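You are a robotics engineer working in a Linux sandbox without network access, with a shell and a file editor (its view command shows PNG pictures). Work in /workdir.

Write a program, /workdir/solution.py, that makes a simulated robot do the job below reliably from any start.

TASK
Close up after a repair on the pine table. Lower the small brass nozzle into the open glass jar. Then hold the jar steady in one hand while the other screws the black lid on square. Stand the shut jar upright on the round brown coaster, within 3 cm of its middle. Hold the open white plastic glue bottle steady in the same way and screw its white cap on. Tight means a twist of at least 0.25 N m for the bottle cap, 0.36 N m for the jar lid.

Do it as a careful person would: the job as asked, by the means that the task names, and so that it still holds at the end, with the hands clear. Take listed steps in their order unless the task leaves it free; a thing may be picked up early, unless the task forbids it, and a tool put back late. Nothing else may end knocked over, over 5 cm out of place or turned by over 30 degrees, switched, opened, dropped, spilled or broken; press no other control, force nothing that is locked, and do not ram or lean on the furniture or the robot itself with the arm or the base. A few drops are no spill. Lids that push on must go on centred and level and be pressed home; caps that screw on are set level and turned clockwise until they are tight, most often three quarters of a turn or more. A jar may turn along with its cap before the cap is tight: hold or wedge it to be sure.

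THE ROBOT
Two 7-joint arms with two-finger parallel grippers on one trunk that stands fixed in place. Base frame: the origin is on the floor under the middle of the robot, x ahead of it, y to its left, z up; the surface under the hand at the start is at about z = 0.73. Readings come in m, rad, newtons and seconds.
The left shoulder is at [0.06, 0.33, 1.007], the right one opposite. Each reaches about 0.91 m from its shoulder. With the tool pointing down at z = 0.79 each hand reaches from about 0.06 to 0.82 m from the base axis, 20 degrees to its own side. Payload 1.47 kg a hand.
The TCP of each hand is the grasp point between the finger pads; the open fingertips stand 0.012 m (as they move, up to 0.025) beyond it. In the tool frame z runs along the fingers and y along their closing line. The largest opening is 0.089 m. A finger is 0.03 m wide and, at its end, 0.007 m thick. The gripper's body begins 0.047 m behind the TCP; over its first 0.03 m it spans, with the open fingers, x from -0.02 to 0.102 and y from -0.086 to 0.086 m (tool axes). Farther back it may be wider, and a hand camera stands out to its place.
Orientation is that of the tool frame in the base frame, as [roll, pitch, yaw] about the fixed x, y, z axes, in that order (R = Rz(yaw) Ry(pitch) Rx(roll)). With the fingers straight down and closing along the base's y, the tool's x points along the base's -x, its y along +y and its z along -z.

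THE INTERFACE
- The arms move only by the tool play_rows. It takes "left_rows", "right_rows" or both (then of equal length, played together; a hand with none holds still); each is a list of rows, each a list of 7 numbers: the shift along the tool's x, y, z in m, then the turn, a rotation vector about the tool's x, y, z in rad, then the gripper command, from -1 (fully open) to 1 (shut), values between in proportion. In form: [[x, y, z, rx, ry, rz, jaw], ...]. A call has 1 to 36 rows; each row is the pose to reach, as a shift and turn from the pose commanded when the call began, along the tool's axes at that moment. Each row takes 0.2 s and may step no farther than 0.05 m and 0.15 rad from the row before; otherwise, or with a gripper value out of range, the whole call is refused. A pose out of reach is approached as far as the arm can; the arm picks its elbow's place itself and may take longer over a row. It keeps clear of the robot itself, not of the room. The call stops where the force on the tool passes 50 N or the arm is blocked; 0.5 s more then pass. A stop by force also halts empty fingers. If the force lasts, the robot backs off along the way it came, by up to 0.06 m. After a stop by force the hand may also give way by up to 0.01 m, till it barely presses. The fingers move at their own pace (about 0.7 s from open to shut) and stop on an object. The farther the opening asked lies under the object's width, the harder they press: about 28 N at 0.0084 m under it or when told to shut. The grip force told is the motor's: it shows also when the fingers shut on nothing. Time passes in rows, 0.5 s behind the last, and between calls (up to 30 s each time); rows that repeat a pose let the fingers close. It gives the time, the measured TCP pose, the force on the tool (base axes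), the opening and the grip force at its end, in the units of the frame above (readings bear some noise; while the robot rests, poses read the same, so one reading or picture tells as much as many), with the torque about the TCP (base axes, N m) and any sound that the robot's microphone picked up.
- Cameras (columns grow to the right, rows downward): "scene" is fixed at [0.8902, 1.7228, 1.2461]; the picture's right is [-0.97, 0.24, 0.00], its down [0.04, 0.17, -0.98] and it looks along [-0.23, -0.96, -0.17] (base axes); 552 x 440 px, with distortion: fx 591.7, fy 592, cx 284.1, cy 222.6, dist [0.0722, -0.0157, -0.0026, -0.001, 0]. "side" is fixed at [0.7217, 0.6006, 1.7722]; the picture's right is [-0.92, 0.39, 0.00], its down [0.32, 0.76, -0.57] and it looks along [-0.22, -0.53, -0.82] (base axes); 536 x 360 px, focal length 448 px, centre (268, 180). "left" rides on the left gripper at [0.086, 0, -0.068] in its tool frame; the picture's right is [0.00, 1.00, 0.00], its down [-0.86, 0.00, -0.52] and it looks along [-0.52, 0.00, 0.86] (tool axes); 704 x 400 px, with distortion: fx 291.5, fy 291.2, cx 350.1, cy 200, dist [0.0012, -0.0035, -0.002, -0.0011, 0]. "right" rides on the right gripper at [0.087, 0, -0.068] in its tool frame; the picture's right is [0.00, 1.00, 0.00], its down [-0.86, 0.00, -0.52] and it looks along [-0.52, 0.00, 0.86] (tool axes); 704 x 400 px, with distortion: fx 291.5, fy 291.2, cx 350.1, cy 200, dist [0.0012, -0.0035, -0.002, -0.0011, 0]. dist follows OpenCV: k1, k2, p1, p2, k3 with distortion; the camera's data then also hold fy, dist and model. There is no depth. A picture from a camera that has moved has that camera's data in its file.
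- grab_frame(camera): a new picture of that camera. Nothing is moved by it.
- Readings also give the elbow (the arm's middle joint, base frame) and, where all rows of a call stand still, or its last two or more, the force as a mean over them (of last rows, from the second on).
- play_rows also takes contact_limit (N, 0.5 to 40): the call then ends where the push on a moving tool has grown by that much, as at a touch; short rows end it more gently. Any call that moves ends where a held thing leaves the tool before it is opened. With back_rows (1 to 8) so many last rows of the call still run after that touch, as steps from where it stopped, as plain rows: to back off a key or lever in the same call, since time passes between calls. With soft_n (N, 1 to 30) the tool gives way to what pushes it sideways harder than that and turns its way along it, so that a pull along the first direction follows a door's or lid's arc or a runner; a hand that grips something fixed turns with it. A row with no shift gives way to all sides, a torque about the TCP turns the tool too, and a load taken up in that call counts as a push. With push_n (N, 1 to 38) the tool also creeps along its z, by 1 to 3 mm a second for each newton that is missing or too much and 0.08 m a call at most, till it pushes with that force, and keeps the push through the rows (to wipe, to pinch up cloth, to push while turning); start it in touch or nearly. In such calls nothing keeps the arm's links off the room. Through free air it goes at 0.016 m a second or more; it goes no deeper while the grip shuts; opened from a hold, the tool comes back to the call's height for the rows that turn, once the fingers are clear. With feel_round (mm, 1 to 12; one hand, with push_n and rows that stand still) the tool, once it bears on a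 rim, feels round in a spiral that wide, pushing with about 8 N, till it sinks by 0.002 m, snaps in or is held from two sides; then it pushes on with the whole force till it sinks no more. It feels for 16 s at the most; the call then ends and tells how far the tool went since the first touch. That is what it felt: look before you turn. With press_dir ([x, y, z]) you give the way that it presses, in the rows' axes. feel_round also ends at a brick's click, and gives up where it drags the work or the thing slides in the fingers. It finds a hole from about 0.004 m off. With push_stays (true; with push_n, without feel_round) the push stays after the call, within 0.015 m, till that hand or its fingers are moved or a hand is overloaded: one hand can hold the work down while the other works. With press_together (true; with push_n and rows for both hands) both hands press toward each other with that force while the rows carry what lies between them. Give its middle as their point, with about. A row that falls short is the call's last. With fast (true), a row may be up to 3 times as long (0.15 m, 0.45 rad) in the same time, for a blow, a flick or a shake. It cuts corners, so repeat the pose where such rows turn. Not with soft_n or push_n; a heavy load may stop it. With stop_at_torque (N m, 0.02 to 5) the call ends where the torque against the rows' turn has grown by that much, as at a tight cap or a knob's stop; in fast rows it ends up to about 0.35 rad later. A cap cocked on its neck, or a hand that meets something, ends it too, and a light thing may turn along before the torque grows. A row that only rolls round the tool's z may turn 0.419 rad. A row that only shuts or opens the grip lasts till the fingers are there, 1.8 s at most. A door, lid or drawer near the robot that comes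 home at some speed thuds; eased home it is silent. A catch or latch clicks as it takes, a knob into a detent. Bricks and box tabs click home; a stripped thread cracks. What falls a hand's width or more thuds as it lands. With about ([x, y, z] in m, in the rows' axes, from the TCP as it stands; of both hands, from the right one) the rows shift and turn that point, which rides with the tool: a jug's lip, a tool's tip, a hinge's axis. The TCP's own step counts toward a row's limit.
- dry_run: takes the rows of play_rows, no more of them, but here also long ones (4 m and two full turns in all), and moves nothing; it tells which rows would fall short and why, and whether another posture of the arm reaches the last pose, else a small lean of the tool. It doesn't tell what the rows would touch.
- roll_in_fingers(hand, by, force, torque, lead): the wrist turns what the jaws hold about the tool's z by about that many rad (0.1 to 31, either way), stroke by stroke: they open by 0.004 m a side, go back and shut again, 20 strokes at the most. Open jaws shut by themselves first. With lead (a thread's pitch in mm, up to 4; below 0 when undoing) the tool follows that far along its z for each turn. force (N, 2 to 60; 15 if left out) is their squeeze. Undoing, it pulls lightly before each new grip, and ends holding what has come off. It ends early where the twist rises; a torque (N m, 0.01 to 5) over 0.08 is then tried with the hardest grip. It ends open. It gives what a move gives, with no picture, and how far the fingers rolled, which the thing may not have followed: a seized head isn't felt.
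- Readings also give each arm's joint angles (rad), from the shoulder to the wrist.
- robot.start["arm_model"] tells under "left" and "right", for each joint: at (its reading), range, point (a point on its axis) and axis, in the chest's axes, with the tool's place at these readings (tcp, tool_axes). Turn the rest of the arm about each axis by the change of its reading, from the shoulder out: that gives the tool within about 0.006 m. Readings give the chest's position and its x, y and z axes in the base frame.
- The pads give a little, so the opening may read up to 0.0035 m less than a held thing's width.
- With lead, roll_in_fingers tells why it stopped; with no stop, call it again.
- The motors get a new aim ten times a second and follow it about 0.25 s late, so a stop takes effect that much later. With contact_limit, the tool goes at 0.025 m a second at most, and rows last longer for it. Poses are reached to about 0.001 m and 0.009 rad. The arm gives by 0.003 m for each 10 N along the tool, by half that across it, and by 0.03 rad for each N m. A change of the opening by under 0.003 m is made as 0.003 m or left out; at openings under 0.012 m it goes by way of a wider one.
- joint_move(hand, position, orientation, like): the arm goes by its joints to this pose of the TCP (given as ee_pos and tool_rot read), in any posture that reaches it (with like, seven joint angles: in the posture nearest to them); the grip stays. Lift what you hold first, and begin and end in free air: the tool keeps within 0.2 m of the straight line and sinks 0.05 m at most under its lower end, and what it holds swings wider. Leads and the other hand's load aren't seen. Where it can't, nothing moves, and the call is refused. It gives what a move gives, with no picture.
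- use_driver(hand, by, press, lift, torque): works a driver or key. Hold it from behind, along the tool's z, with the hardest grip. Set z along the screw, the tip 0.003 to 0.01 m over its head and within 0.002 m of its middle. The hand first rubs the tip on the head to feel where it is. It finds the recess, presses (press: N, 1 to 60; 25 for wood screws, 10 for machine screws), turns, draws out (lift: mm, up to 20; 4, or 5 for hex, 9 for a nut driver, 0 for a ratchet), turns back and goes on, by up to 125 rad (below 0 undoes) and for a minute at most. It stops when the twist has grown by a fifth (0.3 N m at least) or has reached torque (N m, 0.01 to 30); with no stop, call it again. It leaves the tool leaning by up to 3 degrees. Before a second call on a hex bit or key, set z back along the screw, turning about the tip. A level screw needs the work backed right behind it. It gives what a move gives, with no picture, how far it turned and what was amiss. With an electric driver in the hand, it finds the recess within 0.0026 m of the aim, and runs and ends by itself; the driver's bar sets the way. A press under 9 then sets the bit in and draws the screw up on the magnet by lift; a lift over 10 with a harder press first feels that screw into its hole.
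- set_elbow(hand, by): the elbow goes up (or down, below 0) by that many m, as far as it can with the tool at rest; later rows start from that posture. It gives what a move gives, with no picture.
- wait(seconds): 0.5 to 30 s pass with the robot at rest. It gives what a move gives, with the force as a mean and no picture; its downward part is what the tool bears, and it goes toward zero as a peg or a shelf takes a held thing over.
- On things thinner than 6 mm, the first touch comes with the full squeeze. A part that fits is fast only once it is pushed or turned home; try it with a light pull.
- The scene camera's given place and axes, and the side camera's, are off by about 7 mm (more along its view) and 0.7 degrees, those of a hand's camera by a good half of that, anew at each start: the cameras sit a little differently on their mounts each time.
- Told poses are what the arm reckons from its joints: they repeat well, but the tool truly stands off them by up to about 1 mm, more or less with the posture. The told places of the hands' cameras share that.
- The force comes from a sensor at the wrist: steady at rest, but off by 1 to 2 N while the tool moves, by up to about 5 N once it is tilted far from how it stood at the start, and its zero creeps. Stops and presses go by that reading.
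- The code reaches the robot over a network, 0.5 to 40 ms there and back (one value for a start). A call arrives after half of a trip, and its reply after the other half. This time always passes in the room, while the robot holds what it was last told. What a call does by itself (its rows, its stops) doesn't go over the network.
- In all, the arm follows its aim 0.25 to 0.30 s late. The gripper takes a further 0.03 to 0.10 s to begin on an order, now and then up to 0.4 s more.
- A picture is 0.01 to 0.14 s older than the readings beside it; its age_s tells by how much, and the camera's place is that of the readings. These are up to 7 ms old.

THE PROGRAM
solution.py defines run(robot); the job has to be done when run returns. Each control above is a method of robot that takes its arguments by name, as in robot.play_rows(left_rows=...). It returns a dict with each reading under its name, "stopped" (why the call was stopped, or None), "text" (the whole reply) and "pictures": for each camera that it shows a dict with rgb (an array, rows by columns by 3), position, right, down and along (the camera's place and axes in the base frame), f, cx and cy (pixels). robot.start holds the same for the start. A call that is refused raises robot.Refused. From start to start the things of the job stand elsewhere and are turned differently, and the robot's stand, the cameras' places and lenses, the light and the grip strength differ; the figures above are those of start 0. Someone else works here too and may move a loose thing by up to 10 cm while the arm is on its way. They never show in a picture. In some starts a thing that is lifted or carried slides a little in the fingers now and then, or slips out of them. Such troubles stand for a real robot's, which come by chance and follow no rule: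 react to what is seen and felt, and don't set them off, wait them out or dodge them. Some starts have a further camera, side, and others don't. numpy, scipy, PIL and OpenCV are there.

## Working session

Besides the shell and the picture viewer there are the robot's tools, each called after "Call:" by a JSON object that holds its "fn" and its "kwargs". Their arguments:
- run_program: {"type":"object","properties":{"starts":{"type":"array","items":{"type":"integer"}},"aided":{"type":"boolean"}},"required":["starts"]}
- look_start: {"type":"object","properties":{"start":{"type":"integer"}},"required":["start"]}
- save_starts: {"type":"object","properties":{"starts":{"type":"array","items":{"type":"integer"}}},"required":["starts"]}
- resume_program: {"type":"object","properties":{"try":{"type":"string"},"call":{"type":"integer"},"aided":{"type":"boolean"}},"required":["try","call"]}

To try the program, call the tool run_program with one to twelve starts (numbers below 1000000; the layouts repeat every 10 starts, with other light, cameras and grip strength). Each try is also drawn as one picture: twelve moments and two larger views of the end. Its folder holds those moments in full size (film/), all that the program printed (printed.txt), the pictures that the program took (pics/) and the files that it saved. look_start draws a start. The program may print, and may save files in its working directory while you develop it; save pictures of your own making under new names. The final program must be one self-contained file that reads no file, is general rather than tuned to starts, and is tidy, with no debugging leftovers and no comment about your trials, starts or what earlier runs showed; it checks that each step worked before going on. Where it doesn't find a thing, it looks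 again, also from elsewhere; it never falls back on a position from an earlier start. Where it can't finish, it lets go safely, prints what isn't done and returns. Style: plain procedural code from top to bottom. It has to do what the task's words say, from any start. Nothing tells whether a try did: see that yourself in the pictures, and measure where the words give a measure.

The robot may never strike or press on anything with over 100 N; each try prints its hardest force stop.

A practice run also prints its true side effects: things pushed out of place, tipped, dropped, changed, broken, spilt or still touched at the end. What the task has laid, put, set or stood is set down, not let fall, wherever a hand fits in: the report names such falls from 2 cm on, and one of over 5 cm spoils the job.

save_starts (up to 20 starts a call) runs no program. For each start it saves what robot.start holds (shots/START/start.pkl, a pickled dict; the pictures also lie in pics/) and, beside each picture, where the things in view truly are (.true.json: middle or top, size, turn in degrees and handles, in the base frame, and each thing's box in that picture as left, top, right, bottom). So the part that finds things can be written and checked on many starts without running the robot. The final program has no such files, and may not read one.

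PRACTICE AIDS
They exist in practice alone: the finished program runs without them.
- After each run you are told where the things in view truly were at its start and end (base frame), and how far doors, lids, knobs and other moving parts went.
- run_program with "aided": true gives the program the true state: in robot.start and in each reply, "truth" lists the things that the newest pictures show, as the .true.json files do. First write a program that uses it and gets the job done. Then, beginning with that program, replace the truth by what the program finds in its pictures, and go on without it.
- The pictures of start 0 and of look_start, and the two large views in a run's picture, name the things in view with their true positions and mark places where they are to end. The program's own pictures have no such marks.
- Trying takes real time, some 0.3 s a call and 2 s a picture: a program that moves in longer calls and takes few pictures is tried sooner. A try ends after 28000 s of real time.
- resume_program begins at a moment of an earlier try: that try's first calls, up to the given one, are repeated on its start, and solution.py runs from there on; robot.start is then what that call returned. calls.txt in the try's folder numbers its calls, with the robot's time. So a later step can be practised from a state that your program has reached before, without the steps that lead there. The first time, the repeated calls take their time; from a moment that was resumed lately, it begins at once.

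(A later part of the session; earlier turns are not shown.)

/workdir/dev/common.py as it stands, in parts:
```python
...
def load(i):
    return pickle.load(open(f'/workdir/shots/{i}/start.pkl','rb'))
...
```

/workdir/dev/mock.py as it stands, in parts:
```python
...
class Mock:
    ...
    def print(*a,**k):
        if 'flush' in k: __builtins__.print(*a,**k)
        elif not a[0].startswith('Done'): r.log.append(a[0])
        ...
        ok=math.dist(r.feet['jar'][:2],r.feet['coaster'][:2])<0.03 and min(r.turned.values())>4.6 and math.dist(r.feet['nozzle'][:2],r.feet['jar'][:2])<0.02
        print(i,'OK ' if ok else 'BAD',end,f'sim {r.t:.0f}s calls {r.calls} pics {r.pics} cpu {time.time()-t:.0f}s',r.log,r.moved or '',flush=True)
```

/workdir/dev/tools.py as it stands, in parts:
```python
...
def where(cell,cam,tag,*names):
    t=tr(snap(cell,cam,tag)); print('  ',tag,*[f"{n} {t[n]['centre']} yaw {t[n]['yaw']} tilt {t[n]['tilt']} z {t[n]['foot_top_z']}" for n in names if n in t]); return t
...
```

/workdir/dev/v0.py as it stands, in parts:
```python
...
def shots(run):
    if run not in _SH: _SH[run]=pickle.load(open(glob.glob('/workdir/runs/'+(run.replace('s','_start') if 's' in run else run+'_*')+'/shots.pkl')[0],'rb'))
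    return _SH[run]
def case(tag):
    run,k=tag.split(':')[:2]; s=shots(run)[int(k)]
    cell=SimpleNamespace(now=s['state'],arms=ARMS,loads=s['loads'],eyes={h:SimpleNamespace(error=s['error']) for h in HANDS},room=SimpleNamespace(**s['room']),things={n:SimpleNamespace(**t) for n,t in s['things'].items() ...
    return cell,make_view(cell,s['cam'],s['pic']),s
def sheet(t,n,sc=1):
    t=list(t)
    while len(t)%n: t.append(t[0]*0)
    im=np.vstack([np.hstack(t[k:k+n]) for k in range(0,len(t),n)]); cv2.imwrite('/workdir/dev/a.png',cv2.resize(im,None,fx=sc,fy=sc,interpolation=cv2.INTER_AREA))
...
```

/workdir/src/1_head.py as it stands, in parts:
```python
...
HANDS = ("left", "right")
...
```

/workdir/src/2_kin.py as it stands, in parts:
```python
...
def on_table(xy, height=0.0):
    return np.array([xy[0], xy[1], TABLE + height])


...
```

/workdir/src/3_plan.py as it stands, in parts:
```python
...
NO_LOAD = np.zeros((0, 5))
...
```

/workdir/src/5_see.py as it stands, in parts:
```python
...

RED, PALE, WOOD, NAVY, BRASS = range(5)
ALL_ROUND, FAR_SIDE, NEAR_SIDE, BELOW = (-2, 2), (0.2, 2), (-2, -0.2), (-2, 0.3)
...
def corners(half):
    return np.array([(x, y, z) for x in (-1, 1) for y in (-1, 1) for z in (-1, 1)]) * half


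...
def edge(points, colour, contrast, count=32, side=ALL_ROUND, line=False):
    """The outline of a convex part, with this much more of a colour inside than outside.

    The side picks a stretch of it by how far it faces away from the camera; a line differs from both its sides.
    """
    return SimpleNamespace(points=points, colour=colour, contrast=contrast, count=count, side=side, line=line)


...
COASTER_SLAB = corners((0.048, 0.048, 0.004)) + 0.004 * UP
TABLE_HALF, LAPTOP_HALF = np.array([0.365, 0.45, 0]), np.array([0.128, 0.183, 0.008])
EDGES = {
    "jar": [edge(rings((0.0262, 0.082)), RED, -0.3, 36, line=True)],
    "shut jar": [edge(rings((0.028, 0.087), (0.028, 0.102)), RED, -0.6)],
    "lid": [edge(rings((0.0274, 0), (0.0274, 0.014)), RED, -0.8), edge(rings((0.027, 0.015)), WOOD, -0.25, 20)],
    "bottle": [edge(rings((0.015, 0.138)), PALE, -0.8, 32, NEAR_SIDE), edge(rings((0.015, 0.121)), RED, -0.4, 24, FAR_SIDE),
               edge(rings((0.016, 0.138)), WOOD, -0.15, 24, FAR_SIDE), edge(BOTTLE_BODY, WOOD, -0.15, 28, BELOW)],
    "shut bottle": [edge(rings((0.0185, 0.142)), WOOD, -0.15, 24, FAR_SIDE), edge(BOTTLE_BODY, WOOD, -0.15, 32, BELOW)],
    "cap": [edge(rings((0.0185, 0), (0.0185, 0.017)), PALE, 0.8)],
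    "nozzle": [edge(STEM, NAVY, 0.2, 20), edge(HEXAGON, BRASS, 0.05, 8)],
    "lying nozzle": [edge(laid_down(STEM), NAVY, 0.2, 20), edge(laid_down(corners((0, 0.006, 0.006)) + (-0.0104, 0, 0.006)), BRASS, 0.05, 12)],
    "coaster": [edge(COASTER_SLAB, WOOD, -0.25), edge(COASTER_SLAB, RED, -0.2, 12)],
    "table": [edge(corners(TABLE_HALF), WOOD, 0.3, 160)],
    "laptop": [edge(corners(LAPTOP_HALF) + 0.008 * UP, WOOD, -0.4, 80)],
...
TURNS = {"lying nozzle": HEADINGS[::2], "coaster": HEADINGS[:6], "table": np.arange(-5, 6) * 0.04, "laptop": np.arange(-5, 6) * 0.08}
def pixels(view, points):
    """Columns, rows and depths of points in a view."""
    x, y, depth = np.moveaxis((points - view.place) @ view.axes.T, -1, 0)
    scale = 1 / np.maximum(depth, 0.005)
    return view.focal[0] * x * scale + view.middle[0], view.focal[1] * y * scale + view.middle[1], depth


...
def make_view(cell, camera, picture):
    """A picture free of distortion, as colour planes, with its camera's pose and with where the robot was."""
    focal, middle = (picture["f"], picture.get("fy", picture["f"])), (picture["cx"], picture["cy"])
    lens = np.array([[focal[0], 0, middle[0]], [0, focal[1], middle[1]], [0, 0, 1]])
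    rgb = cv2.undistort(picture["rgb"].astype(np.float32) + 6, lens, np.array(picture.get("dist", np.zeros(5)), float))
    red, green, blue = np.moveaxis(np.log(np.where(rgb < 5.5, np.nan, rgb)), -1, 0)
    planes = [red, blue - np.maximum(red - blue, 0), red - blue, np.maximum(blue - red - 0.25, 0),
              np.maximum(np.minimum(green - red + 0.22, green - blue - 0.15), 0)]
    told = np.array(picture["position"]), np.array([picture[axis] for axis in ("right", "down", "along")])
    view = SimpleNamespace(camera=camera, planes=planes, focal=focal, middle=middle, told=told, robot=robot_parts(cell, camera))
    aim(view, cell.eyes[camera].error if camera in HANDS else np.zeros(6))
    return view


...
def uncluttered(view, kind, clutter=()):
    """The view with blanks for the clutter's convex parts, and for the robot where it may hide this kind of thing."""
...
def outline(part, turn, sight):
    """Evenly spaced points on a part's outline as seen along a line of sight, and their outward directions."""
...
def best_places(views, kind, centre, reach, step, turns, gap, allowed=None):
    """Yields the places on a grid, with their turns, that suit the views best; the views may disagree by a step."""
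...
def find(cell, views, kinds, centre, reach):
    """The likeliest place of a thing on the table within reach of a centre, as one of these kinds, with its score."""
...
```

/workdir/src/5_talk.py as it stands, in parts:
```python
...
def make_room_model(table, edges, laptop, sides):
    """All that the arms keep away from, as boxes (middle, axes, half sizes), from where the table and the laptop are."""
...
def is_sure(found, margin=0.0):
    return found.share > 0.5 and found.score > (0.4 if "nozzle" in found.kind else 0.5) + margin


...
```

View /workdir/dev/a.png

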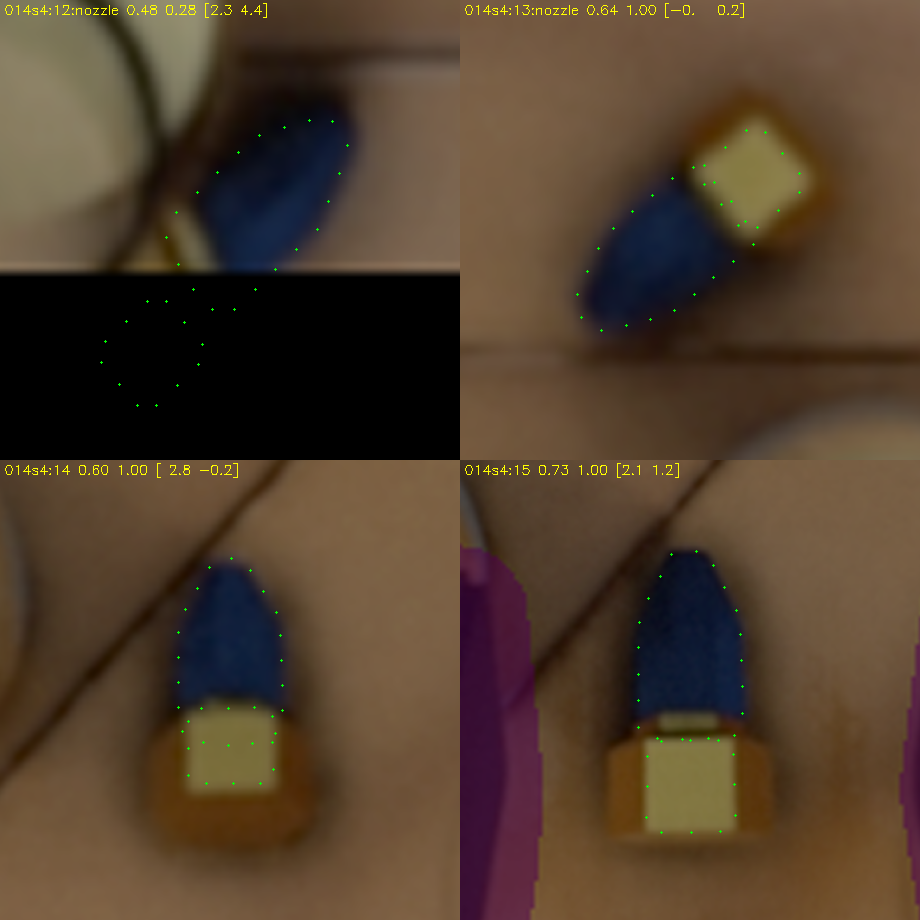

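```bash
cd /workdir && ls shots runs/014_start4/pics | head -60 | tr '\n' ' '; cat dev/common.py; cat > dev/v7.py <<'EOF'
from v0 import *
def roomviews(run,start):
    S=load(start); cell=SimpleNamespace(now=S,arms=ARMS,loads=dict.fromkeys(HANDS,NO_LOAD),eyes={h:SimpleNamespace(error=np.zeros(6)) for h in HANDS})
    pics=[(c,p) for c,p in S['pictures'].items() if c!='scene']
    views=[make_view(cell,c,p) for c,p in pics]; pics=[p for c,p in pics]
    if run:
        for k in range(3):
            c,v,s=case(f'{run}:{k}'); views.append(v); pics.append(s['pic'])
    return views,pics
def drawroom(views,pics,fits,n=2):
    t=[]
    for v,p in zip(views,pics):
        lens=np.array([[v.focal[0],0,v.middle[0]],[0,v.focal[1],v.middle[1]],[0,0,1]]); rgb=cv2.undistort(p['rgb'],lens,np.array(p.get('dist',np.zeros(5)),float))[:,:,::-1].copy()
        rgb=((rgb/255.)**.7*255).astype('u1'); m=np.isnan(uncluttered(v,'table').planes[0]); rgb[m]=rgb[m]//2+(40,0,40)
        for (kind,foot,turn),col in zip(fits,((0,255,0),(0,0,255),(255,255,0))):
            q,_=outline(EDGES[kind][0],turn,foot-v.place)
            for a,b,d in zip(*pixels(v,foot+q)):
                if d>0.01: cv2.circle(rgb,(int(a),int(b)),2,col,-1)
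        t.append(cv2.resize(rgb,(704,400)))
    sheet(t,n)
if __name__=='__main__':
    v,p=roomviews('014s4',4); drawroom(v,p,[('table',on_table((.6,-.017)),0),('table',on_table((.533,-.017)),0)])
EOF
cd dev && python v7.py
```

```text
runs/014_start4/pics: 000_left.json 000_left.png 000_right.json 000_right.png 000_scene.json 000_scene.png 000_side.json 000_side.png 002_left.json 002_left.png 006_right.json 006_right.png 010_right.json 010_right.png 014_left.json 014_left.png 017_left.json 017_left.png 019_left.json 019_left.png 025_right.json 025_right.png 028_right.json 028_right.png 030_right.json 030_right.png 034_right.json 034_right.png 038_right.json 038_right.png 058_left.json 058_left.png 060_right.json 060_right.png 064_right.json 064_right.png 073_right.json 073_right.png 077_right.json 077_right.png 091_right.json 091_right.png 094_right.json 094_right.png 107_left.json 107_left.png 109_right.json 109_right.png 113_right.json 113_right.png 119_left.json 119_left.png 122_left.json 122_left.png 134_right.json 134_right.png 138_right.json 138_right.png 161_right.json import pickle, json, glob, numpy as np, cv2
NAMES={'spray nozzle':'nozzle','jar of fittings':'jar','coaster':'coaster','wood glue bottle':'bottle','bottle cap':'cap','jar lid':'lid','laptop':'laptop'}
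def load(i):
    return pickle.load(open(f'/workdir/shots/{i}/start.pkl','rb'))
def truth(i):
    T={}
    for f in glob.glob(f'/workdir/shots/{i}/pics/*.true.json'):
        for t in json.load(open(f))['things']:
            if 'key' in t['name'] or 'bar' in t['name']: continue
            T[NAMES.get(t['name'],t['name'])]=t
    return T
from scipy.spatial.transform import Rotation as Rot
def project(pic,P):
    P=np.asarray(P,float); d=P-np.asarray(pic['position'])
    z=d@np.asarray(pic['along']); x=d@np.asarray(pic['right'])/z; y=d@np.asarray(pic['down'])/z
    k=pic.get('dist',np.zeros(5)); r2=x*x+y*y; g=1+k[0]*r2+k[1]*r2*r2
    xd=x*g+2*k[2]*x*y+k[3]*(r2+2*x*x); yd=y*g+k[2]*(r2+2*y*y)+2*k[3]*x*y
    return np.stack([pic['f']*xd+pic['cx'],pic.get('fy',pic['f'])*yd+pic['cy']],-1),z
def fk(m,q,chest=np.array([0,0,1.007])):
    R=np.eye(3);t=chest.copy();P=[];A=[]
    for i in range(7):
        a=np.array(m['axis'][i]);a=a/np.linalg.norm(a);p=np.array(m['point'][i])
        P.append(R@p+t);A.append(R@a)
        Ri=Rot.from_rotvec(a*(q[i]-m['at'][i])).as_matrix()
        t=t+R@(p-Ri@p);R=R@Ri
    return np.array(P),np.array(A),R@np.array(m['tcp'])+t,R@np.array(m['tool_axes']).T
def ortho(pic,z=0.73,x0=0.1,x1=1.1,y0=-0.6,y1=0.5,res=0.002):
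    X,Y=np.meshgrid(np.arange(x1,x0,-res),np.arange(y1,y0,-res),indexing='ij')
    uv,d=project(pic,np.stack([X,Y,np.full_like(X,z)],-1))
    uv[d<0.02]=-10
    return cv2.remap(pic['rgb'],uv[...,0].astype('f4'),uv[...,1].astype('f4'),cv2.INTER_LINEAR)
def profile(pic,c,hw,h,res,grid=0.01,u=None,z0=0.72):
    c=np.array([c[0],c[1],0.]); d=c-pic['position']; d[2]=0; d/=np.linalg.norm(d)
    if u is None: u=np.array([d[1],-d[0],0])
    Z,U=np.meshgrid(np.arange(z0+h,z0,-res),np.arange(-hw,hw,res),indexing='ij')
    uv,_=project(pic,c+Z[...,None]*[0,0,1]+U[...,None]*u)
    im=cv2.remap(pic['rgb'],uv[...,0].astype('f4'),uv[...,1].astype('f4'),cv2.INTER_CUBIC)[:,:,::-1]
    im=((im/255.)**0.7*255).astype('u1').copy()
    for z in np.arange(0.73,z0+h,grid): y=round((z0+h-z)/res); cv2.line(im,(0,y),(25,y),(0,255,0),1); cv2.line(im,(im.shape[1]-25,y),(im.shape[1],y),(0,255,0),1); cv2.putText(im,f'{(z-.73)*1000:.0f}',(0,y),0,.35,(0,0,255))
    for x in np.arange(-hw,hw,grid): X=round((x+hw)/res); cv2.line(im,(X,0),(X,12),(0,255,0),1); cv2.putText(im,f'{x*1000:.0f}',(X,22),0,.3,(0,0,255))
    return im
def backproject(pic,uv,z):
    d=np.array(pic['along'])+(uv[0]-pic['cx'])/pic['f']*np.array(pic['right'])+(uv[1]-pic['cy'])/pic['f']*np.array(pic['down'])
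    return pic['position']+d*(z-pic['position'][2])/d[2]
```

View /workdir/dev/a.png

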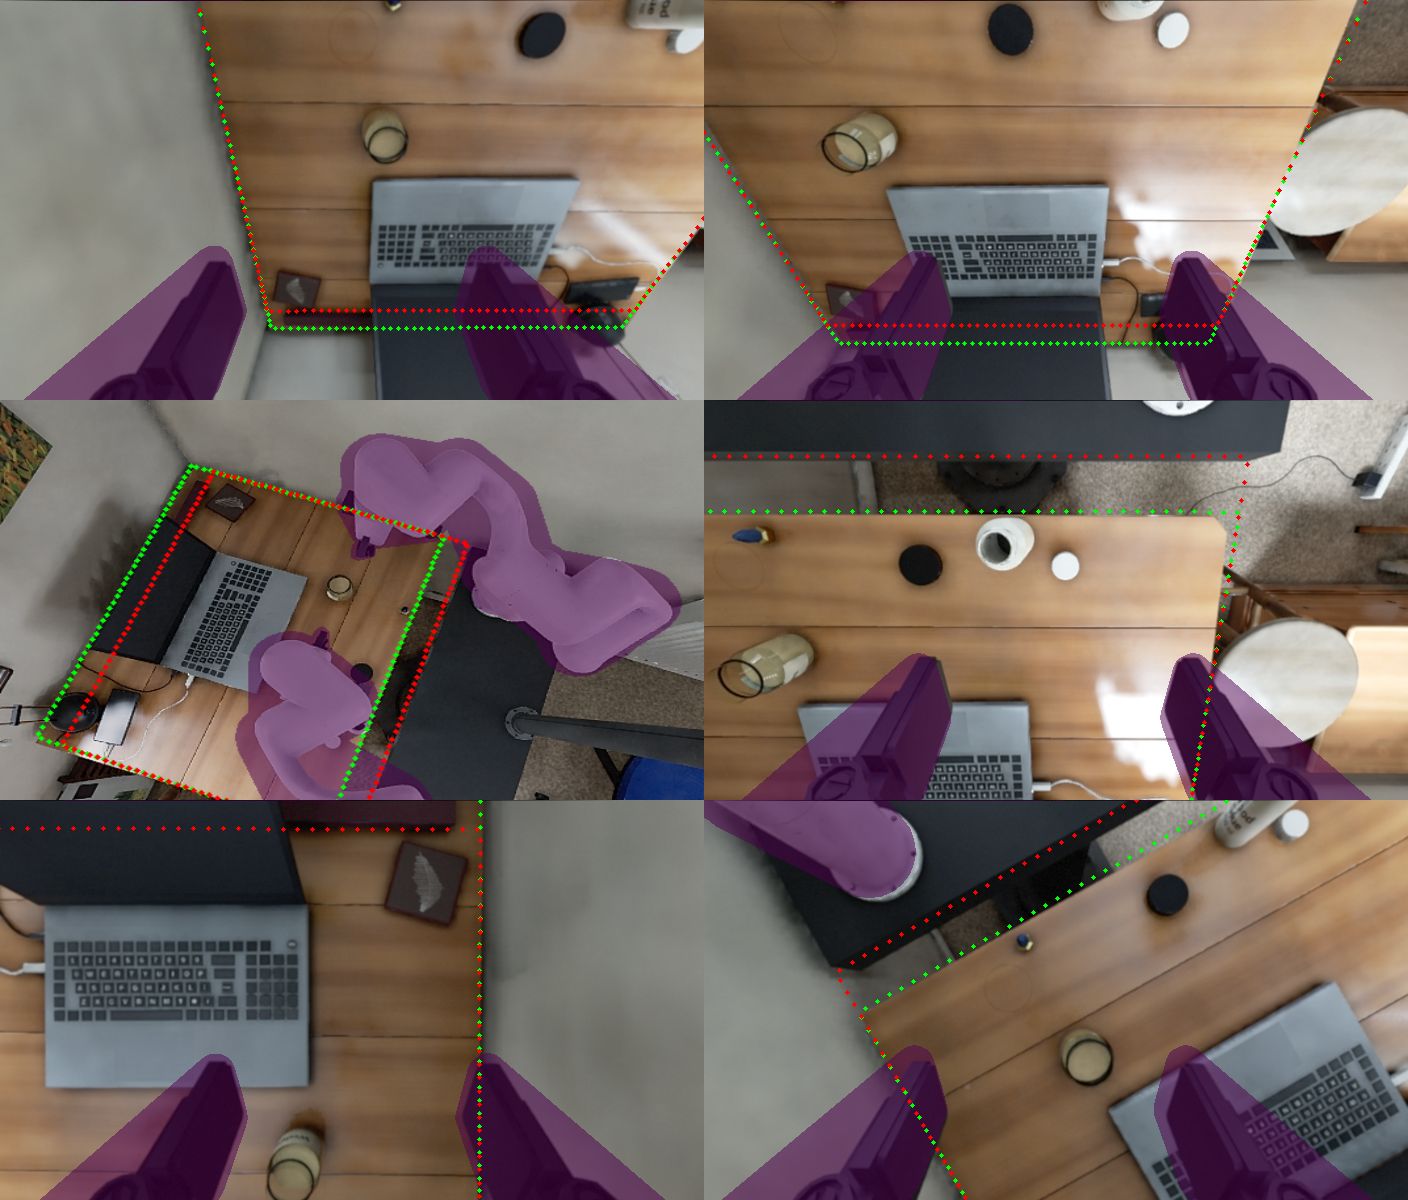

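```bash
cd /workdir/dev && ls ../shots && cat > v8.py <<'EOF'
from v7 import *
LAP={0:(.705,-.037),3:(.605,-.087),5:(.605,-.037),7:(.705,-.037),9:(.705,-.087)}
cases=[('013',3),('014s4',4),('014s5',5),('014s7',7),('014s9',9)]+[(None,int(k)) for k in sorted(os.listdir('/workdir/shots'),key=int)]
for run,st in cases:
    views,pics=roomviews(run,st); views=[uncluttered(v,'table') for v in views]
    true=np.array(LAP.get(st%10,(.655,-.037)))+(-.055,.02); line=f'{run} {st} n={len(views)}'
    base=[v.planes[WOOD].copy() for v in views]
    for lo,con in ((-9,.3),(.3,.25),(.45,.2)):
        for v,b in zip(views,base): v.planes[WOOD]=np.maximum(b,lo)
        EDGES['table'][0].contrast=con
        g=best_places(views,'table',on_table((.6,0)),.24,.012,TURNS['table'],.015); f=[next(g) for _ in range(6)]
        good=[x for x in f if math.dist(x.foot[:2],true)<.025]; bad=[x for x in f if math.dist(x.foot[:2],true)>.045]
        line+=f' | {good[0].score if good else -1:.2f} vs {bad[0].score if bad else -1:.2f} err {((f[0].foot[:2]-true)*1000).round()}'
    print(line,flush=True)
EOF
python v8.py
```

```text
0
1
10
11
12
13
14
15
16
17
18
19
2
3
4
5
6
7
8
9
013 3 n=6 | 0.62 vs 0.41 err [1. 1.] | 0.54 vs 0.36 err [2. 1.] | 0.49 vs 0.38 err [2. 1.]
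014s4 4 n=6 | 0.43 vs 0.50 err [-36.   1.] | 0.49 vs 0.36 err [1. 1.] | 0.46 vs 0.34 err [2. 3.]
014s5 5 n=6 | 0.55 vs 0.34 err [-13.   4.] | 0.51 vs -1.00 err [-2.  6.] | 0.44 vs 0.27 err [-1.  6.]
014s7 7 n=6 | 0.58 vs 0.37 err [-3. -1.] | 0.60 vs 0.37 err [-2. -1.] | 0.58 vs 0.35 err [-2. -1.]
014s9 9 n=6 | 0.59 vs 0.38 err [-1.  0.] | 0.53 vs 0.35 err [-2.  2.] | 0.48 vs 0.35 err [-5.  5.]
None 0 n=3 | 0.59 vs 0.42 err [ 9. -2.] | 0.54 vs 0.32 err [ 9. -1.] | 0.47 vs 0.31 err [11.  1.]
None 1 n=3 | 0.42 vs 0.43 err [-30.  -1.] | 0.40 vs 0.30 err [-9. -1.] | 0.39 vs 0.30 err [-10.   0.]
None 2 n=3 | 0.50 vs 0.41 err [-12.   1.] | 0.46 vs 0.35 err [-9.  4.] | 0.40 vs 0.33 err [-14.   4.]
None 3 n=3 | 0.57 vs 0.39 err [-1.  4.] | 0.50 vs 0.37 err [-1.  2.] | 0.47 vs 0.35 err [-1.  4.]
None 4 n=3 | 0.42 vs 0.45 err [-52.   4.] | 0.43 vs 0.38 err [-9.  4.] | 0.42 vs 0.35 err [-5.  6.]
None 5 n=3 | 0.48 vs 0.31 err [-16.   3.] | 0.45 vs 0.26 err [-11.   4.] | 0.41 vs 0.25 err [-9.  5.]
None 6 n=3 | 0.48 vs 0.34 err [-0.  5.] | 0.39 vs 0.26 err [-0.  5.] | 0.34 vs 0.22 err [-1.  5.]
None 7 n=3 | 0.55 vs 0.38 err [-2.  1.] | 0.56 vs 0.37 err [-3.  1.] | 0.55 vs 0.36 err [-3.  1.]
None 8 n=3 | 0.42 vs 0.36 err [-35.  -3.] | 0.41 vs 0.33 err [-0. -2.] | 0.40 vs 0.32 err [-0. -1.]
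None 9 n=3 | 0.54 vs 0.39 err [5. 2.] | 0.49 vs 0.35 err [2. 5.] | 0.45 vs 0.35 err [-2.  7.]
None 10 n=3 | 0.49 vs 0.36 err [-3.  1.] | 0.48 vs 0.28 err [-3. -0.] | 0.43 vs 0.27 err [-2.  0.]
None 11 n=3 | 0.42 vs 0.39 err [-10.  -3.] | 0.42 vs 0.31 err [-1. -1.] | 0.42 vs 0.29 err [-2.  0.]
None 12 n=3 | 0.50 vs 0.34 err [-9.  4.] | 0.47 vs 0.33 err [-8.  5.] | 0.44 vs 0.33 err [-7.  5.]
None 13 n=3 | 0.58 vs 0.41 err [-1.  2.] | 0.55 vs 0.39 err [1. 1.] | 0.52 vs 0.37 err [1. 1.]
None 14 n=3 | 0.48 vs 0.47 err [-14.  -0.] | 0.47 vs 0.41 err [ 7. -0.] | 0.45 vs 0.40 err [3. 0.]
None 15 n=3 | 0.54 vs 0.48 err [-16.   1.] | 0.47 vs 0.44 err [-13.   5.] | 0.43 vs 0.33 err [-9.  6.]
None 16 n=3 | 0.56 vs 0.42 err [-5. -2.] | 0.49 vs 0.32 err [-5. -3.] | 0.43 vs 0.33 err [-5. -1.]
None 17 n=3 | 0.41 vs 0.36 err [ 5. -2.] | 0.42 vs 0.31 err [ 2. -3.] | 0.39 vs 0.29 err [ 0. -2.]
None 18 n=3 | 0.50 vs 0.43 err [5. 2.] | 0.48 vs 0.34 err [6. 2.] | 0.44 vs 0.33 err [4. 3.]
None 19 n=3 | 0.56 vs 0.38 err [ 9. -7.] | 0.57 vs 0.37 err [10. -8.] | 0.54 vs 0.35 err [10. -8.]
```

```bash
cd /workdir && python - <<'EOF'
s=open('src/5_see.py').read()
s=s.replace("RED, PALE, WOOD, NAVY, BRASS = range(5)","RED, PALE, WOOD, PINE, NAVY, BRASS = range(6)")
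s=s.replace("red - blue, np.maximum(blue - red - 0.25, 0),\n              np.maximum(np.minimum(","red - blue, np.maximum(red - blue, 0.35),\n              np.maximum(blue - red - 0.25, 0), np.maximum(np.minimum(")
s=s.replace("edge(corners(TABLE_HALF), WOOD, 0.3, 160)","edge(corners(TABLE_HALF), PINE, 0.25, 160)")
open('src/5_see.py','w').write(s)
EOF
grep -h "sort_out" runs/014_start7/log.txt | cut -c1-420 | head -12; grep -h "sort_out" runs/014_start5/log.txt | cut -c1-420 | head -3; cd dev; python v0.py "show(['014s7:1:coaster','014s7:6:coaster','014s9:1:coaster','014s4:1:coaster','014s5:0:jar','014s5:1:jar','014s5:2:jar','014s5:3:jar'],4,400)"
```

```text
[15]  sort_out  ->  cpu 3.9 #2 lid [0.388  0.0801] s0.85/2.0 err [-2.   0.1]; bottle [0.4765 0.2784] s0.78/1.2 err [-6.5  0.4]; jar [ 0.4181 -0.2275] s0.82/1.5 err [-0.9  0.5]; coaster MISSING; cap [0.383 0.28 ] s0.76/1.0 err [-7.  0.]; nozzle [ 0.3617 -0.1206] s0.63/2.0 err [-2.3  0.4]
[26]  sort_out  ->  cpu 4.6 #3 lid [0.39   0.0801] s0.86/2.6 err [-0.   0.1]; bottle [0.482  0.2778] s0.81/2.2 err [-1.  -0.2]; jar [ 0.4183 -0.2275] s0.76/1.9 err [-0.7  0.5]; coaster MISSING; cap [0.383 0.28 ] s0.76/1.0 err [-7.  0.]; nozzle [ 0.3617 -0.1206] s0.63/2.0 err [-2.3  0.4]
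[37]  sort_out  ->  cpu 6.6 #4 lid [0.3897 0.0802] s0.88/3.4 err [-0.3  0.2]; bottle [0.4819 0.2779] s0.82/2.3 err [-1.1 -0.1]; jar [ 0.4178 -0.2273] s0.83/2.9 err [-1.2  0.7]; coaster MISSING; cap [0.3835 0.2815] s0.78/1.5 err [-6.5  1.5]; nozzle [ 0.3617 -0.1198] s0.69/3.0 err [-2.3  1.2]
[47]  sort_out  ->  cpu 7.1 #5 lid [0.39   0.0821] s0.90/4.4 err [-0.   2.1]; bottle [0.482  0.2779] s0.83/2.5 err [-1.  -0.1]; jar [ 0.4183 -0.2242] s0.86/3.9 err [-0.7  3.8]; coaster MISSING; cap [0.3837 0.2815] s0.80/1.7 err [-6.3  1.5]; nozzle [ 0.3625 -0.1183] s0.69/4.0 err [-1.5  2.7]
[59]  sort_out  ->  cpu 8.7 #6 lid [0.39   0.0821] s0.90/4.4 err [-0.   2.1]; bottle [0.482  0.2779] s0.83/2.5 err [-1.  -0.1]; jar [ 0.4181 -0.225 ] s0.88/4.9 err [-0.9  3. ]; coaster [ 0.872  -0.4225] s0.59/1.6 err [-3.  -4.5]; cap [0.3837 0.2815] s0.80/1.7 err [-6.3  1.5]; nozzle [ 0.3624 -0.1186] s0.71/5.0 err [-1.6  2.4]
[156]  sort_out  ->  cpu 4.6 #19 lid [0.3909 0.0798] s0.86/2.0 err [ 0.9 -0.2]; bottle [0.4833 0.2782] s0.77/1.1 err [0.3 0.2]; jar [ 0.4184 -0.2268] s0.82/1.5 err [0.4 1.2]; coaster MISSING; cap [0.3899 0.2809] s0.79/1.4 err [-0.1  0.9]; nozzle MISSING
[166]  sort_out  ->  cpu 5.7 #20 lid [0.3909 0.0797] s0.86/2.3 err [ 0.9 -0.3]; bottle [0.4825 0.2779] s0.86/2.0 err [-0.5 -0.1]; jar [ 0.4184 -0.2268] s0.82/1.5 err [0.4 1.2]; coaster MISSING; cap [0.3899 0.2809] s0.79/1.4 err [-0.1  0.9]; nozzle MISSING
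[182]  sort_out  ->  cpu 7.5 #21 lid [0.3907 0.0798] s0.89/3.0 err [ 0.7 -0.2]; bottle [0.4825 0.2779] s0.86/2.0 err [-0.5 -0.1]; jar [ 0.4181 -0.2267] s0.88/2.5 err [0.1 1.3]; coaster MISSING; cap [0.3899 0.2809] s0.79/1.4 err [-0.1  0.9]; nozzle MISSING
[199]  sort_out  ->  cpu 8.3 #22 lid [0.3905 0.0793] s0.91/4.0 err [ 0.5 -0.7]; bottle [0.4825 0.2779] s0.87/2.3 err [-0.5 -0.1]; jar [ 0.4181 -0.2266] s0.89/2.6 err [0.1 1.4]; coaster MISSING; cap [0.3895 0.2804] s0.84/2.4 err [-0.5  0.4]; nozzle MISSING
[214]  sort_out  ->  cpu 9.5 #23 lid [0.3905 0.0793] s0.91/4.0 err [ 0.5 -0.7]; bottle [0.4825 0.2779] s0.87/2.3 err [-0.5 -0.1]; jar [ 0.418  -0.2266] s0.92/3.6 err [-0.   1.4]; coaster [ 0.8714 -0.4213] s0.59/1.6 err [-3.6 -3.3]; cap [0.3895 0.2804] s0.84/2.4 err [-0.5  0.4]; nozzle MISSING
[313]  sort_out  ->  cpu 4.5 #28 lid [0.3876 0.0803] s0.84/1.8 err [ 0.6 -0.7]; bottle [0.4833 0.2782] s0.79/1.2 err [0.3 0.2]; jar [ 0.4181 -0.2271] s0.82/1.4 err [0.1 0.9]; coaster MISSING; cap [0.39   0.2804] s0.76/1.0 err [-0.   0.4]; nozzle MISSING
[323]  sort_out  ->  cpu 5.7 #29 lid [0.3876 0.0803] s0.85/2.2 err [ 0.6 -0.7]; bottle [0.4826 0.2781] s0.85/2.1 err [-0.4  0.1]; jar [ 0.4181 -0.2271] s0.82/1.4 err [0.1 0.9]; coaster MISSING; cap [0.39   0.2804] s0.76/1.0 err [-0.   0.4]; nozzle MISSING
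[12]  sort_out  ->  cpu 3.8 #2 lid [0.2875 0.1406] s0.85/2.0 err [-2.5 -8.4]; bottle [0.3882 0.2313] s0.77/1.4 err [-6.8 -1.7]; jar MISSING; coaster [ 0.685  -0.3321] s0.81/1.7 err [-6.   8.9]; cap [0.2843 0.3459] s0.70/1.0 err [-5.7 -3.1]; nozzle [ 0.3781 -0.2335] s0.68/2.1 err [-2.9 -2.5]
[22]  sort_out  ->  cpu 5.0 #3 lid [0.2878 0.1413] s0.80/2.5 err [-2.2 -7.7]; bottle [0.3971 0.2334] s0.84/2.4 err [2.1 0.4]; jar MISSING; coaster [ 0.685  -0.3321] s0.81/1.7 err [-6.   8.9]; cap [0.2883 0.3465] s0.75/1.6 err [-1.7 -2.5]; nozzle [ 0.3781 -0.2335] s0.68/2.2 err [-2.9 -2.5]
[34]  sort_out  ->  cpu 6.3 #4 lid [0.2923 0.1454] s0.86/3.5 err [ 2.3 -3.6]; bottle [0.3972 0.2334] s0.86/2.6 err [2.2 0.4]; jar MISSING; coaster [ 0.6856 -0.3327] s0.82/2.1 err [-5.4  8.3]; cap [0.2883 0.3465] s0.75/1.6 err [-1.7 -2.5]; nozzle [ 0.3813 -0.2294] s0.74/3.4 err [0.3 1.6]
```

View /workdir/dev/a.png

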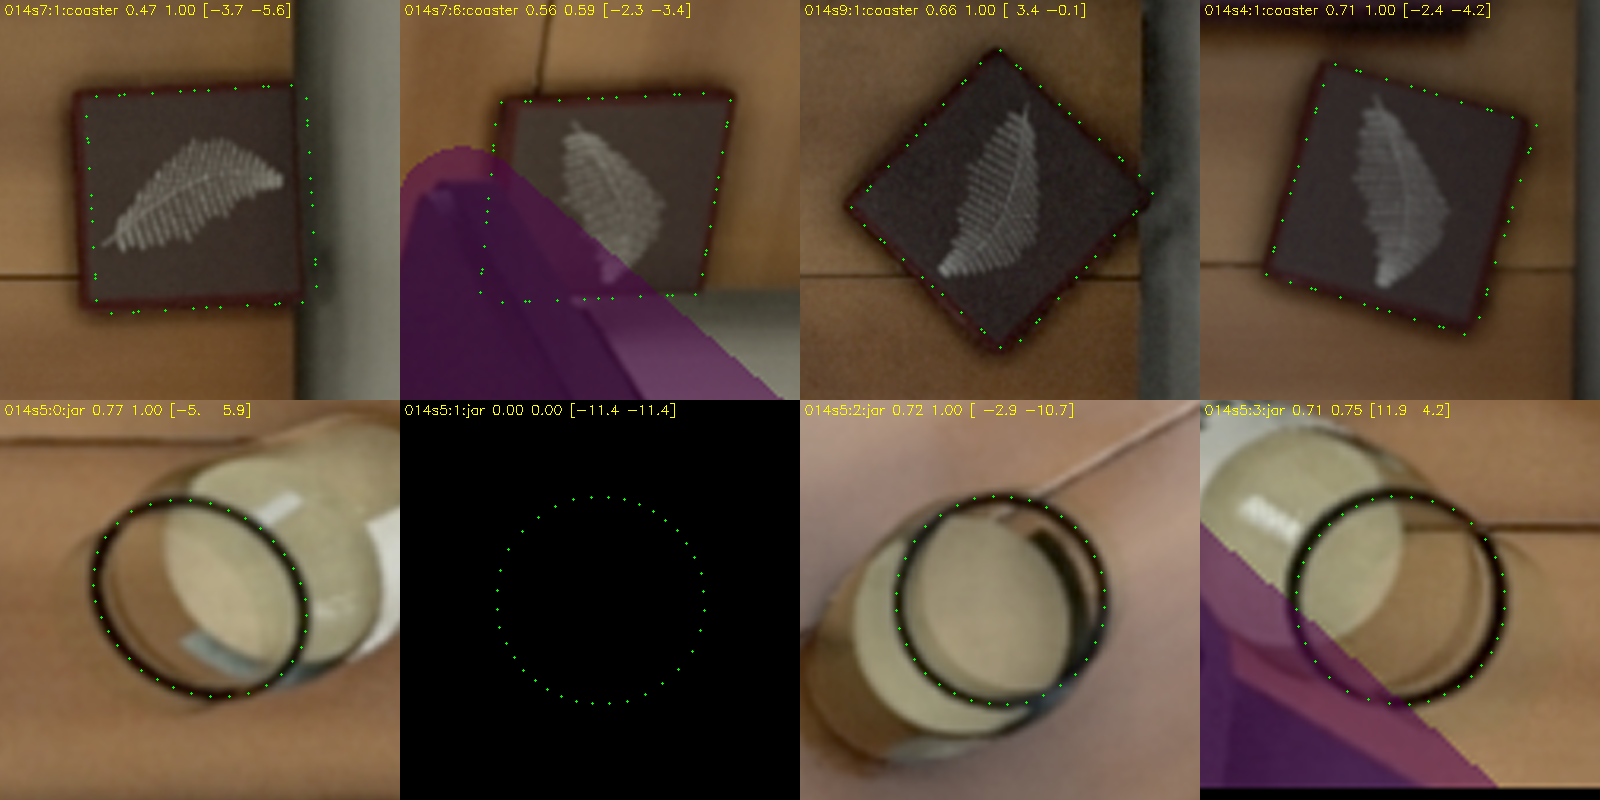

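```bash
cd /workdir/dev && cat > v9.py <<'EOF'
"""surveys of all logged runs: score and error of each thing, and the best false find"""
from v0 import *
LAP={0:(.705,-.037),3:(.605,-.087),5:(.605,-.037),7:(.705,-.037),9:(.705,-.087)}
def runs(): return [os.path.basename(os.path.dirname(f)).replace('_start','s') for f in sorted(glob.glob('/workdir/runs/*/shots.pkl')) if int(os.path.basename(os.path.dirname(f))[:3])>=13 and os.path.getsize(f)>5e6]
def true_room(run):
    lap=np.array(LAP.get(int(run.split('s')[1])%10,(.655,-.037))); return make_room_model(on_table(lap+(-.055,.02)),np.eye(3),on_table(lap),np.eye(3))
def groups(run,most=4):
    S=shots(run); out=[]; k=0
    while k<len(S)-2:
        if all(S[k+j]['tag']=='survey' for j in range(3)) and [S[k+j]['cam'] for j in range(3)]==['left','right','right']: out.append(k); k+=3
        else: k+=1
    keep=[];last=None
    for k in out:
        sig=np.array([S[k+2]['truth'][n]['centre'] for n in sorted(S[k+2]['truth'])])
        if last is None or last.shape!=sig.shape or np.abs(last-sig).max()>0.01: keep.append(k)
        last=sig
    return keep
def kinds_of(T):
    K={n:[n] for n in ("lid","bottle","jar","coaster","cap","nozzle")}; K['nozzle'].append('lying nozzle')
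    if T['lid']['centre'][2]>0.8: K['jar']=['shut jar']; del K['lid'],K['nozzle']
    if T['cap']['centre'][2]>0.85: K['bottle']=['shut bottle']; del K['cap']
    return K
def survey_check(only=None,which=None):
    for run in which or runs():
        for k in groups(run):
            cs=[case(f'{run}:{k+j}') for j in range(3)]; cell=cs[2][0]; views=[c[1] for c in cs]; T=cs[2][2]['truth']; cell.room=true_room(run); cell.kinds=kinds_of(T); cell.things={}
            line=f'{run}:{k:<3}'; t=time.time()
            for n,kinds in cell.kinds.items():
                if only and n not in only:
                    cell.things[n]=SimpleNamespace(kind=kinds[0],foot=on_table(T[n]['centre']),turn=0); continue
                f=find(cell,views,kinds,cell.room.table[0],0.45); e=math.dist(f.foot[:2],T[n]['centre'][:2])*1000
                fp=footing; globals()['footing']=0
                import v0; v0.footing=lambda c,p:np.where(np.linalg.norm(p[...,:2]-T[n]['centre'][:2],axis=-1)<(0.11 if n=='coaster' else 0.05),-1,fp(c,p))
                g=find(cell,views,kinds,cell.room.table[0],0.45); v0.footing=fp; globals()['footing']=fp
                line+=f" | {f.kind} {f.score:.2f}/{f.share:.1f} e{e:.0f}{'' if is_sure(f) else ' UNSURE'} (false {g.score:.2f}{'!' if is_sure(g) else ''})"
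                if is_sure(f): cell.things[n]=f
            print(line,f'{time.time()-t:.0f}s',flush=True)
if __name__=='__main__': exec(sys.argv[1])
EOF
python v9.py "survey_check(['coaster','jar'])"
```

```text
013s3:0   | jar 0.85/2.0 e2 (false 0.20) | coaster 0.75/1.3 e3 (false 0.36) 5s
013s3:13  | jar 0.78/2.0 e1 (false 0.27) | coaster 0.76/1.3 e2 (false 0.37) 4s
013s3:21  | shut jar 0.86/2.0 e2 (false 0.35) | coaster 0.75/1.4 e2 (false 0.37) 4s
013s3:26  | shut jar 0.76/1.0 e2 (false 0.34) | coaster 0.78/1.4 e1 (false 0.34) 4s
013s3:34  | shut jar 0.75/1.0 e2 (false 0.36) | coaster 0.73/1.0 e2 (false 0.39) 4s
014s4:0   | jar 0.88/2.7 e4 (false 0.26) | coaster 0.71/1.0 e4 (false 0.49) 5s
014s4:11  | jar 0.81/1.7 e1 (false 0.40) | coaster 0.72/1.0 e1 (false 0.48) 5s
014s4:18  | jar 0.87/2.4 e1 (false 0.28) | coaster 0.72/1.0 e1 (false 0.46) 4s
014s4:26  | shut jar 0.88/2.2 e2 (false 0.39) | coaster 0.72/1.0 e1 (false 0.46) 4s
014s5:0   | jar 0.45/0.2 e441 UNSURE (false 0.45) | coaster 0.81/1.7 e11 (false 0.43) 4s
014s5:16  | jar 0.82/2.0 e0 (false 0.28) | coaster 0.77/1.3 e3 (false 0.40) 5s
014s5:24  | shut jar 0.86/2.0 e1 (false 0.43) | coaster 0.77/1.3 e3 (false 0.39) 4s
014s5:29  | shut jar 0.73/1.0 e2 (false 0.43) | coaster 0.74/1.2 e4 (false 0.38) 4s
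014s5:36  | shut jar 0.73/1.0 e2 (false 0.42) | coaster 0.72/0.9 e4 (false 0.38) 5s
014s7:0   | jar 0.82/1.5 e1 (false 0.29) | coaster 0.47/1.0 e7 UNSURE (false 0.32) 4s
014s7:17  | jar 0.82/1.5 e1 (false 0.23) | coaster 0.48/1.0 e5 UNSURE (false 0.29) 5s
014s7:47  | shut jar 0.84/1.6 e2 (false 0.34) | coaster 0.46/1.0 e6 UNSURE (false 0.32) 5s
014s7:56  | shut jar 0.75/1.0 e1 (false 0.39) | coaster 0.59/0.7 e3 (false 0.37) 4s
014s7:64  | shut jar 0.76/1.0 e1 (false 0.43) | coaster 0.59/0.7 e3 (false 0.31) 5s
014s9:0   | jar 0.80/1.5 e5 (false 0.18) | coaster 0.68/1.0 e3 (false 0.30) 5s
014s9:13  | jar 0.74/1.0 e1 (false 0.44) | coaster 0.68/1.0 e3 (false 0.30) 5s
014s9:21  | shut jar 0.70/1.0 e4 (false 0.39) | coaster 0.67/1.0 e3 (false 0.27) 4s
014s9:26  | shut jar 0.75/1.0 e2 (false 0.39) | coaster 0.67/0.7 e1 (false 0.37) 5s
014s9:34  | shut jar 0.74/1.0 e1 (false 0.39) | coaster 0.66/0.7 e3 (false 0.37) 4s
```

```bash
cd /workdir/dev && cat > v10.py <<'EOF'
from v9 import *
import v0
def quick(name,which):
    out=[]
    for tag in which:
        run,k=tag.split(':'); k=int(k)
        cs=[case(f'{run}:{k+j}') for j in range(3)]; cell=cs[2][0]; views=[c[1] for c in cs]; T=cs[2][2]['truth']; cell.room=true_room(run); K=kinds_of(T)
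        order=list(K); cell.things={n:SimpleNamespace(kind=K[n][0],foot=on_table(T[n]['centre']),turn=0) for n in order[:order.index(name)]}
        f=find(cell,views,K[name],cell.room.table[0],0.45); e=math.dist(f.foot[:2],T[name]['centre'][:2])*1000
        fp=v0.footing; v0.footing=lambda c,p:np.where(np.linalg.norm(p[...,:2]-T[name]['centre'][:2],axis=-1)<(0.11 if name=='coaster' else 0.05),-1,fp(c,p))
        g=find(cell,views,K[name],cell.room.table[0],0.45); v0.footing=fp
        out.append(f'{f.score:.2f} e{e:.0f} / {g.score:.2f}@{g.foot[0]:.2f},{g.foot[1]:.2f}')
    print(' | '.join(out),flush=True)
if __name__=='__main__':
    W=['013s3:0','014s4:0','014s5:0','014s5:29','014s7:0','014s7:56','014s9:0','014s9:26']
    for E in ([(WOOD,-.25,32),(RED,-.2,12)],[(PINE,-.15,32),(RED,-.2,12)],[(PINE,-.15,24),(RED,-.3,24)],[(PINE,-.1,32)],[(PINE,-.15,16),(RED,-.4,32)],[(RED,-.4,32)]):
        EDGES['coaster']=[edge(COASTER_SLAB,*e) for e in E]; print(E); quick('coaster',W)
EOF
python v10.py
```

```text
[(2, -0.25, 32), (0, -0.2, 12)]
0.75 e3 / 0.36@0.80,-0.43 | 0.71 e4 / 0.49@0.94,-0.38 | 0.81 e11 / 0.43@0.92,-0.21 | 0.75 e3 / 0.38@0.92,-0.20 | 0.47 e7 / 0.32@1.03,-0.19 | 0.59 e3 / 0.37@1.03,-0.21 | 0.68 e3 / 0.30@0.78,0.11 | 0.67 e1 / 0.37@1.03,-0.43
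[(3, -0.15, 32), (0, -0.2, 12)]
0.76 e2 / 0.39@0.80,-0.43 | 0.72 e4 / 0.50@0.94,-0.38 | 0.83 e11 / 0.44@0.92,-0.21 | 0.77 e3 / 0.39@0.93,-0.22 | 0.49 e7 / 0.35@1.03,-0.19 | 0.61 e3 / 0.39@1.03,-0.21 | 0.69 e3 / 0.35@0.64,-0.51 | 0.69 e2 / 0.38@1.03,-0.41
[(3, -0.15, 24), (0, -0.3, 24)]
0.68 e1 / 0.38@0.81,-0.22 | 0.70 e3 / 0.48@0.94,-0.38 | 0.78 e11 / 0.43@0.92,-0.22 | 0.76 e3 / 0.38@0.92,-0.19 | 0.47 e6 / 0.34@1.03,-0.21 | 0.62 e5 / 0.36@1.03,-0.20 | 0.68 e2 / 0.32@1.02,-0.48 | 0.68 e3 / 0.41@1.02,-0.49
[(3, -0.1, 32)]
0.80 e2 / 0.44@0.83,-0.23 | 0.76 e4 / 0.53@0.95,-0.38 | 0.85 e11 / 0.44@0.92,-0.21 | 0.79 e4 / 0.39@0.81,-0.18 | 0.50 e7 / 0.44@0.89,-0.31 | 0.62 e3 / 0.44@0.70,0.38 | 0.70 e1 / 0.39@0.51,0.00 | 0.69 e1 / 0.38@0.50,-0.14
[(3, -0.15, 16), (0, -0.4, 32)]
0.63 e6 / 0.36@0.81,-0.22 | 0.66 e3 / 0.46@0.94,-0.38 | 0.74 e12 / 0.43@0.92,-0.22 | 0.72 e3 / 0.40@0.92,-0.23 | 0.43 e4 / 0.32@1.03,-0.21 | 0.57 e5 / 0.36@1.03,-0.22 | 0.63 e3 / 0.32@1.01,-0.33 | 0.64 e5 / 0.46@1.02,-0.49
[(0, -0.4, 32)]
0.58 e7 / 0.46@0.80,-0.23 | 0.61 e3 / 0.48@0.65,-0.27 | 0.73 e13 / 0.47@0.90,-0.22 | 0.73 e3 / 0.43@0.90,-0.23 | 0.51 e236 / 0.51@0.69,-0.27 | 0.58 e6 / 0.47@0.70,-0.27 | 0.58 e3 / 0.46@1.01,-0.49 | 0.64 e6 / 0.50@0.99,-0.49
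```

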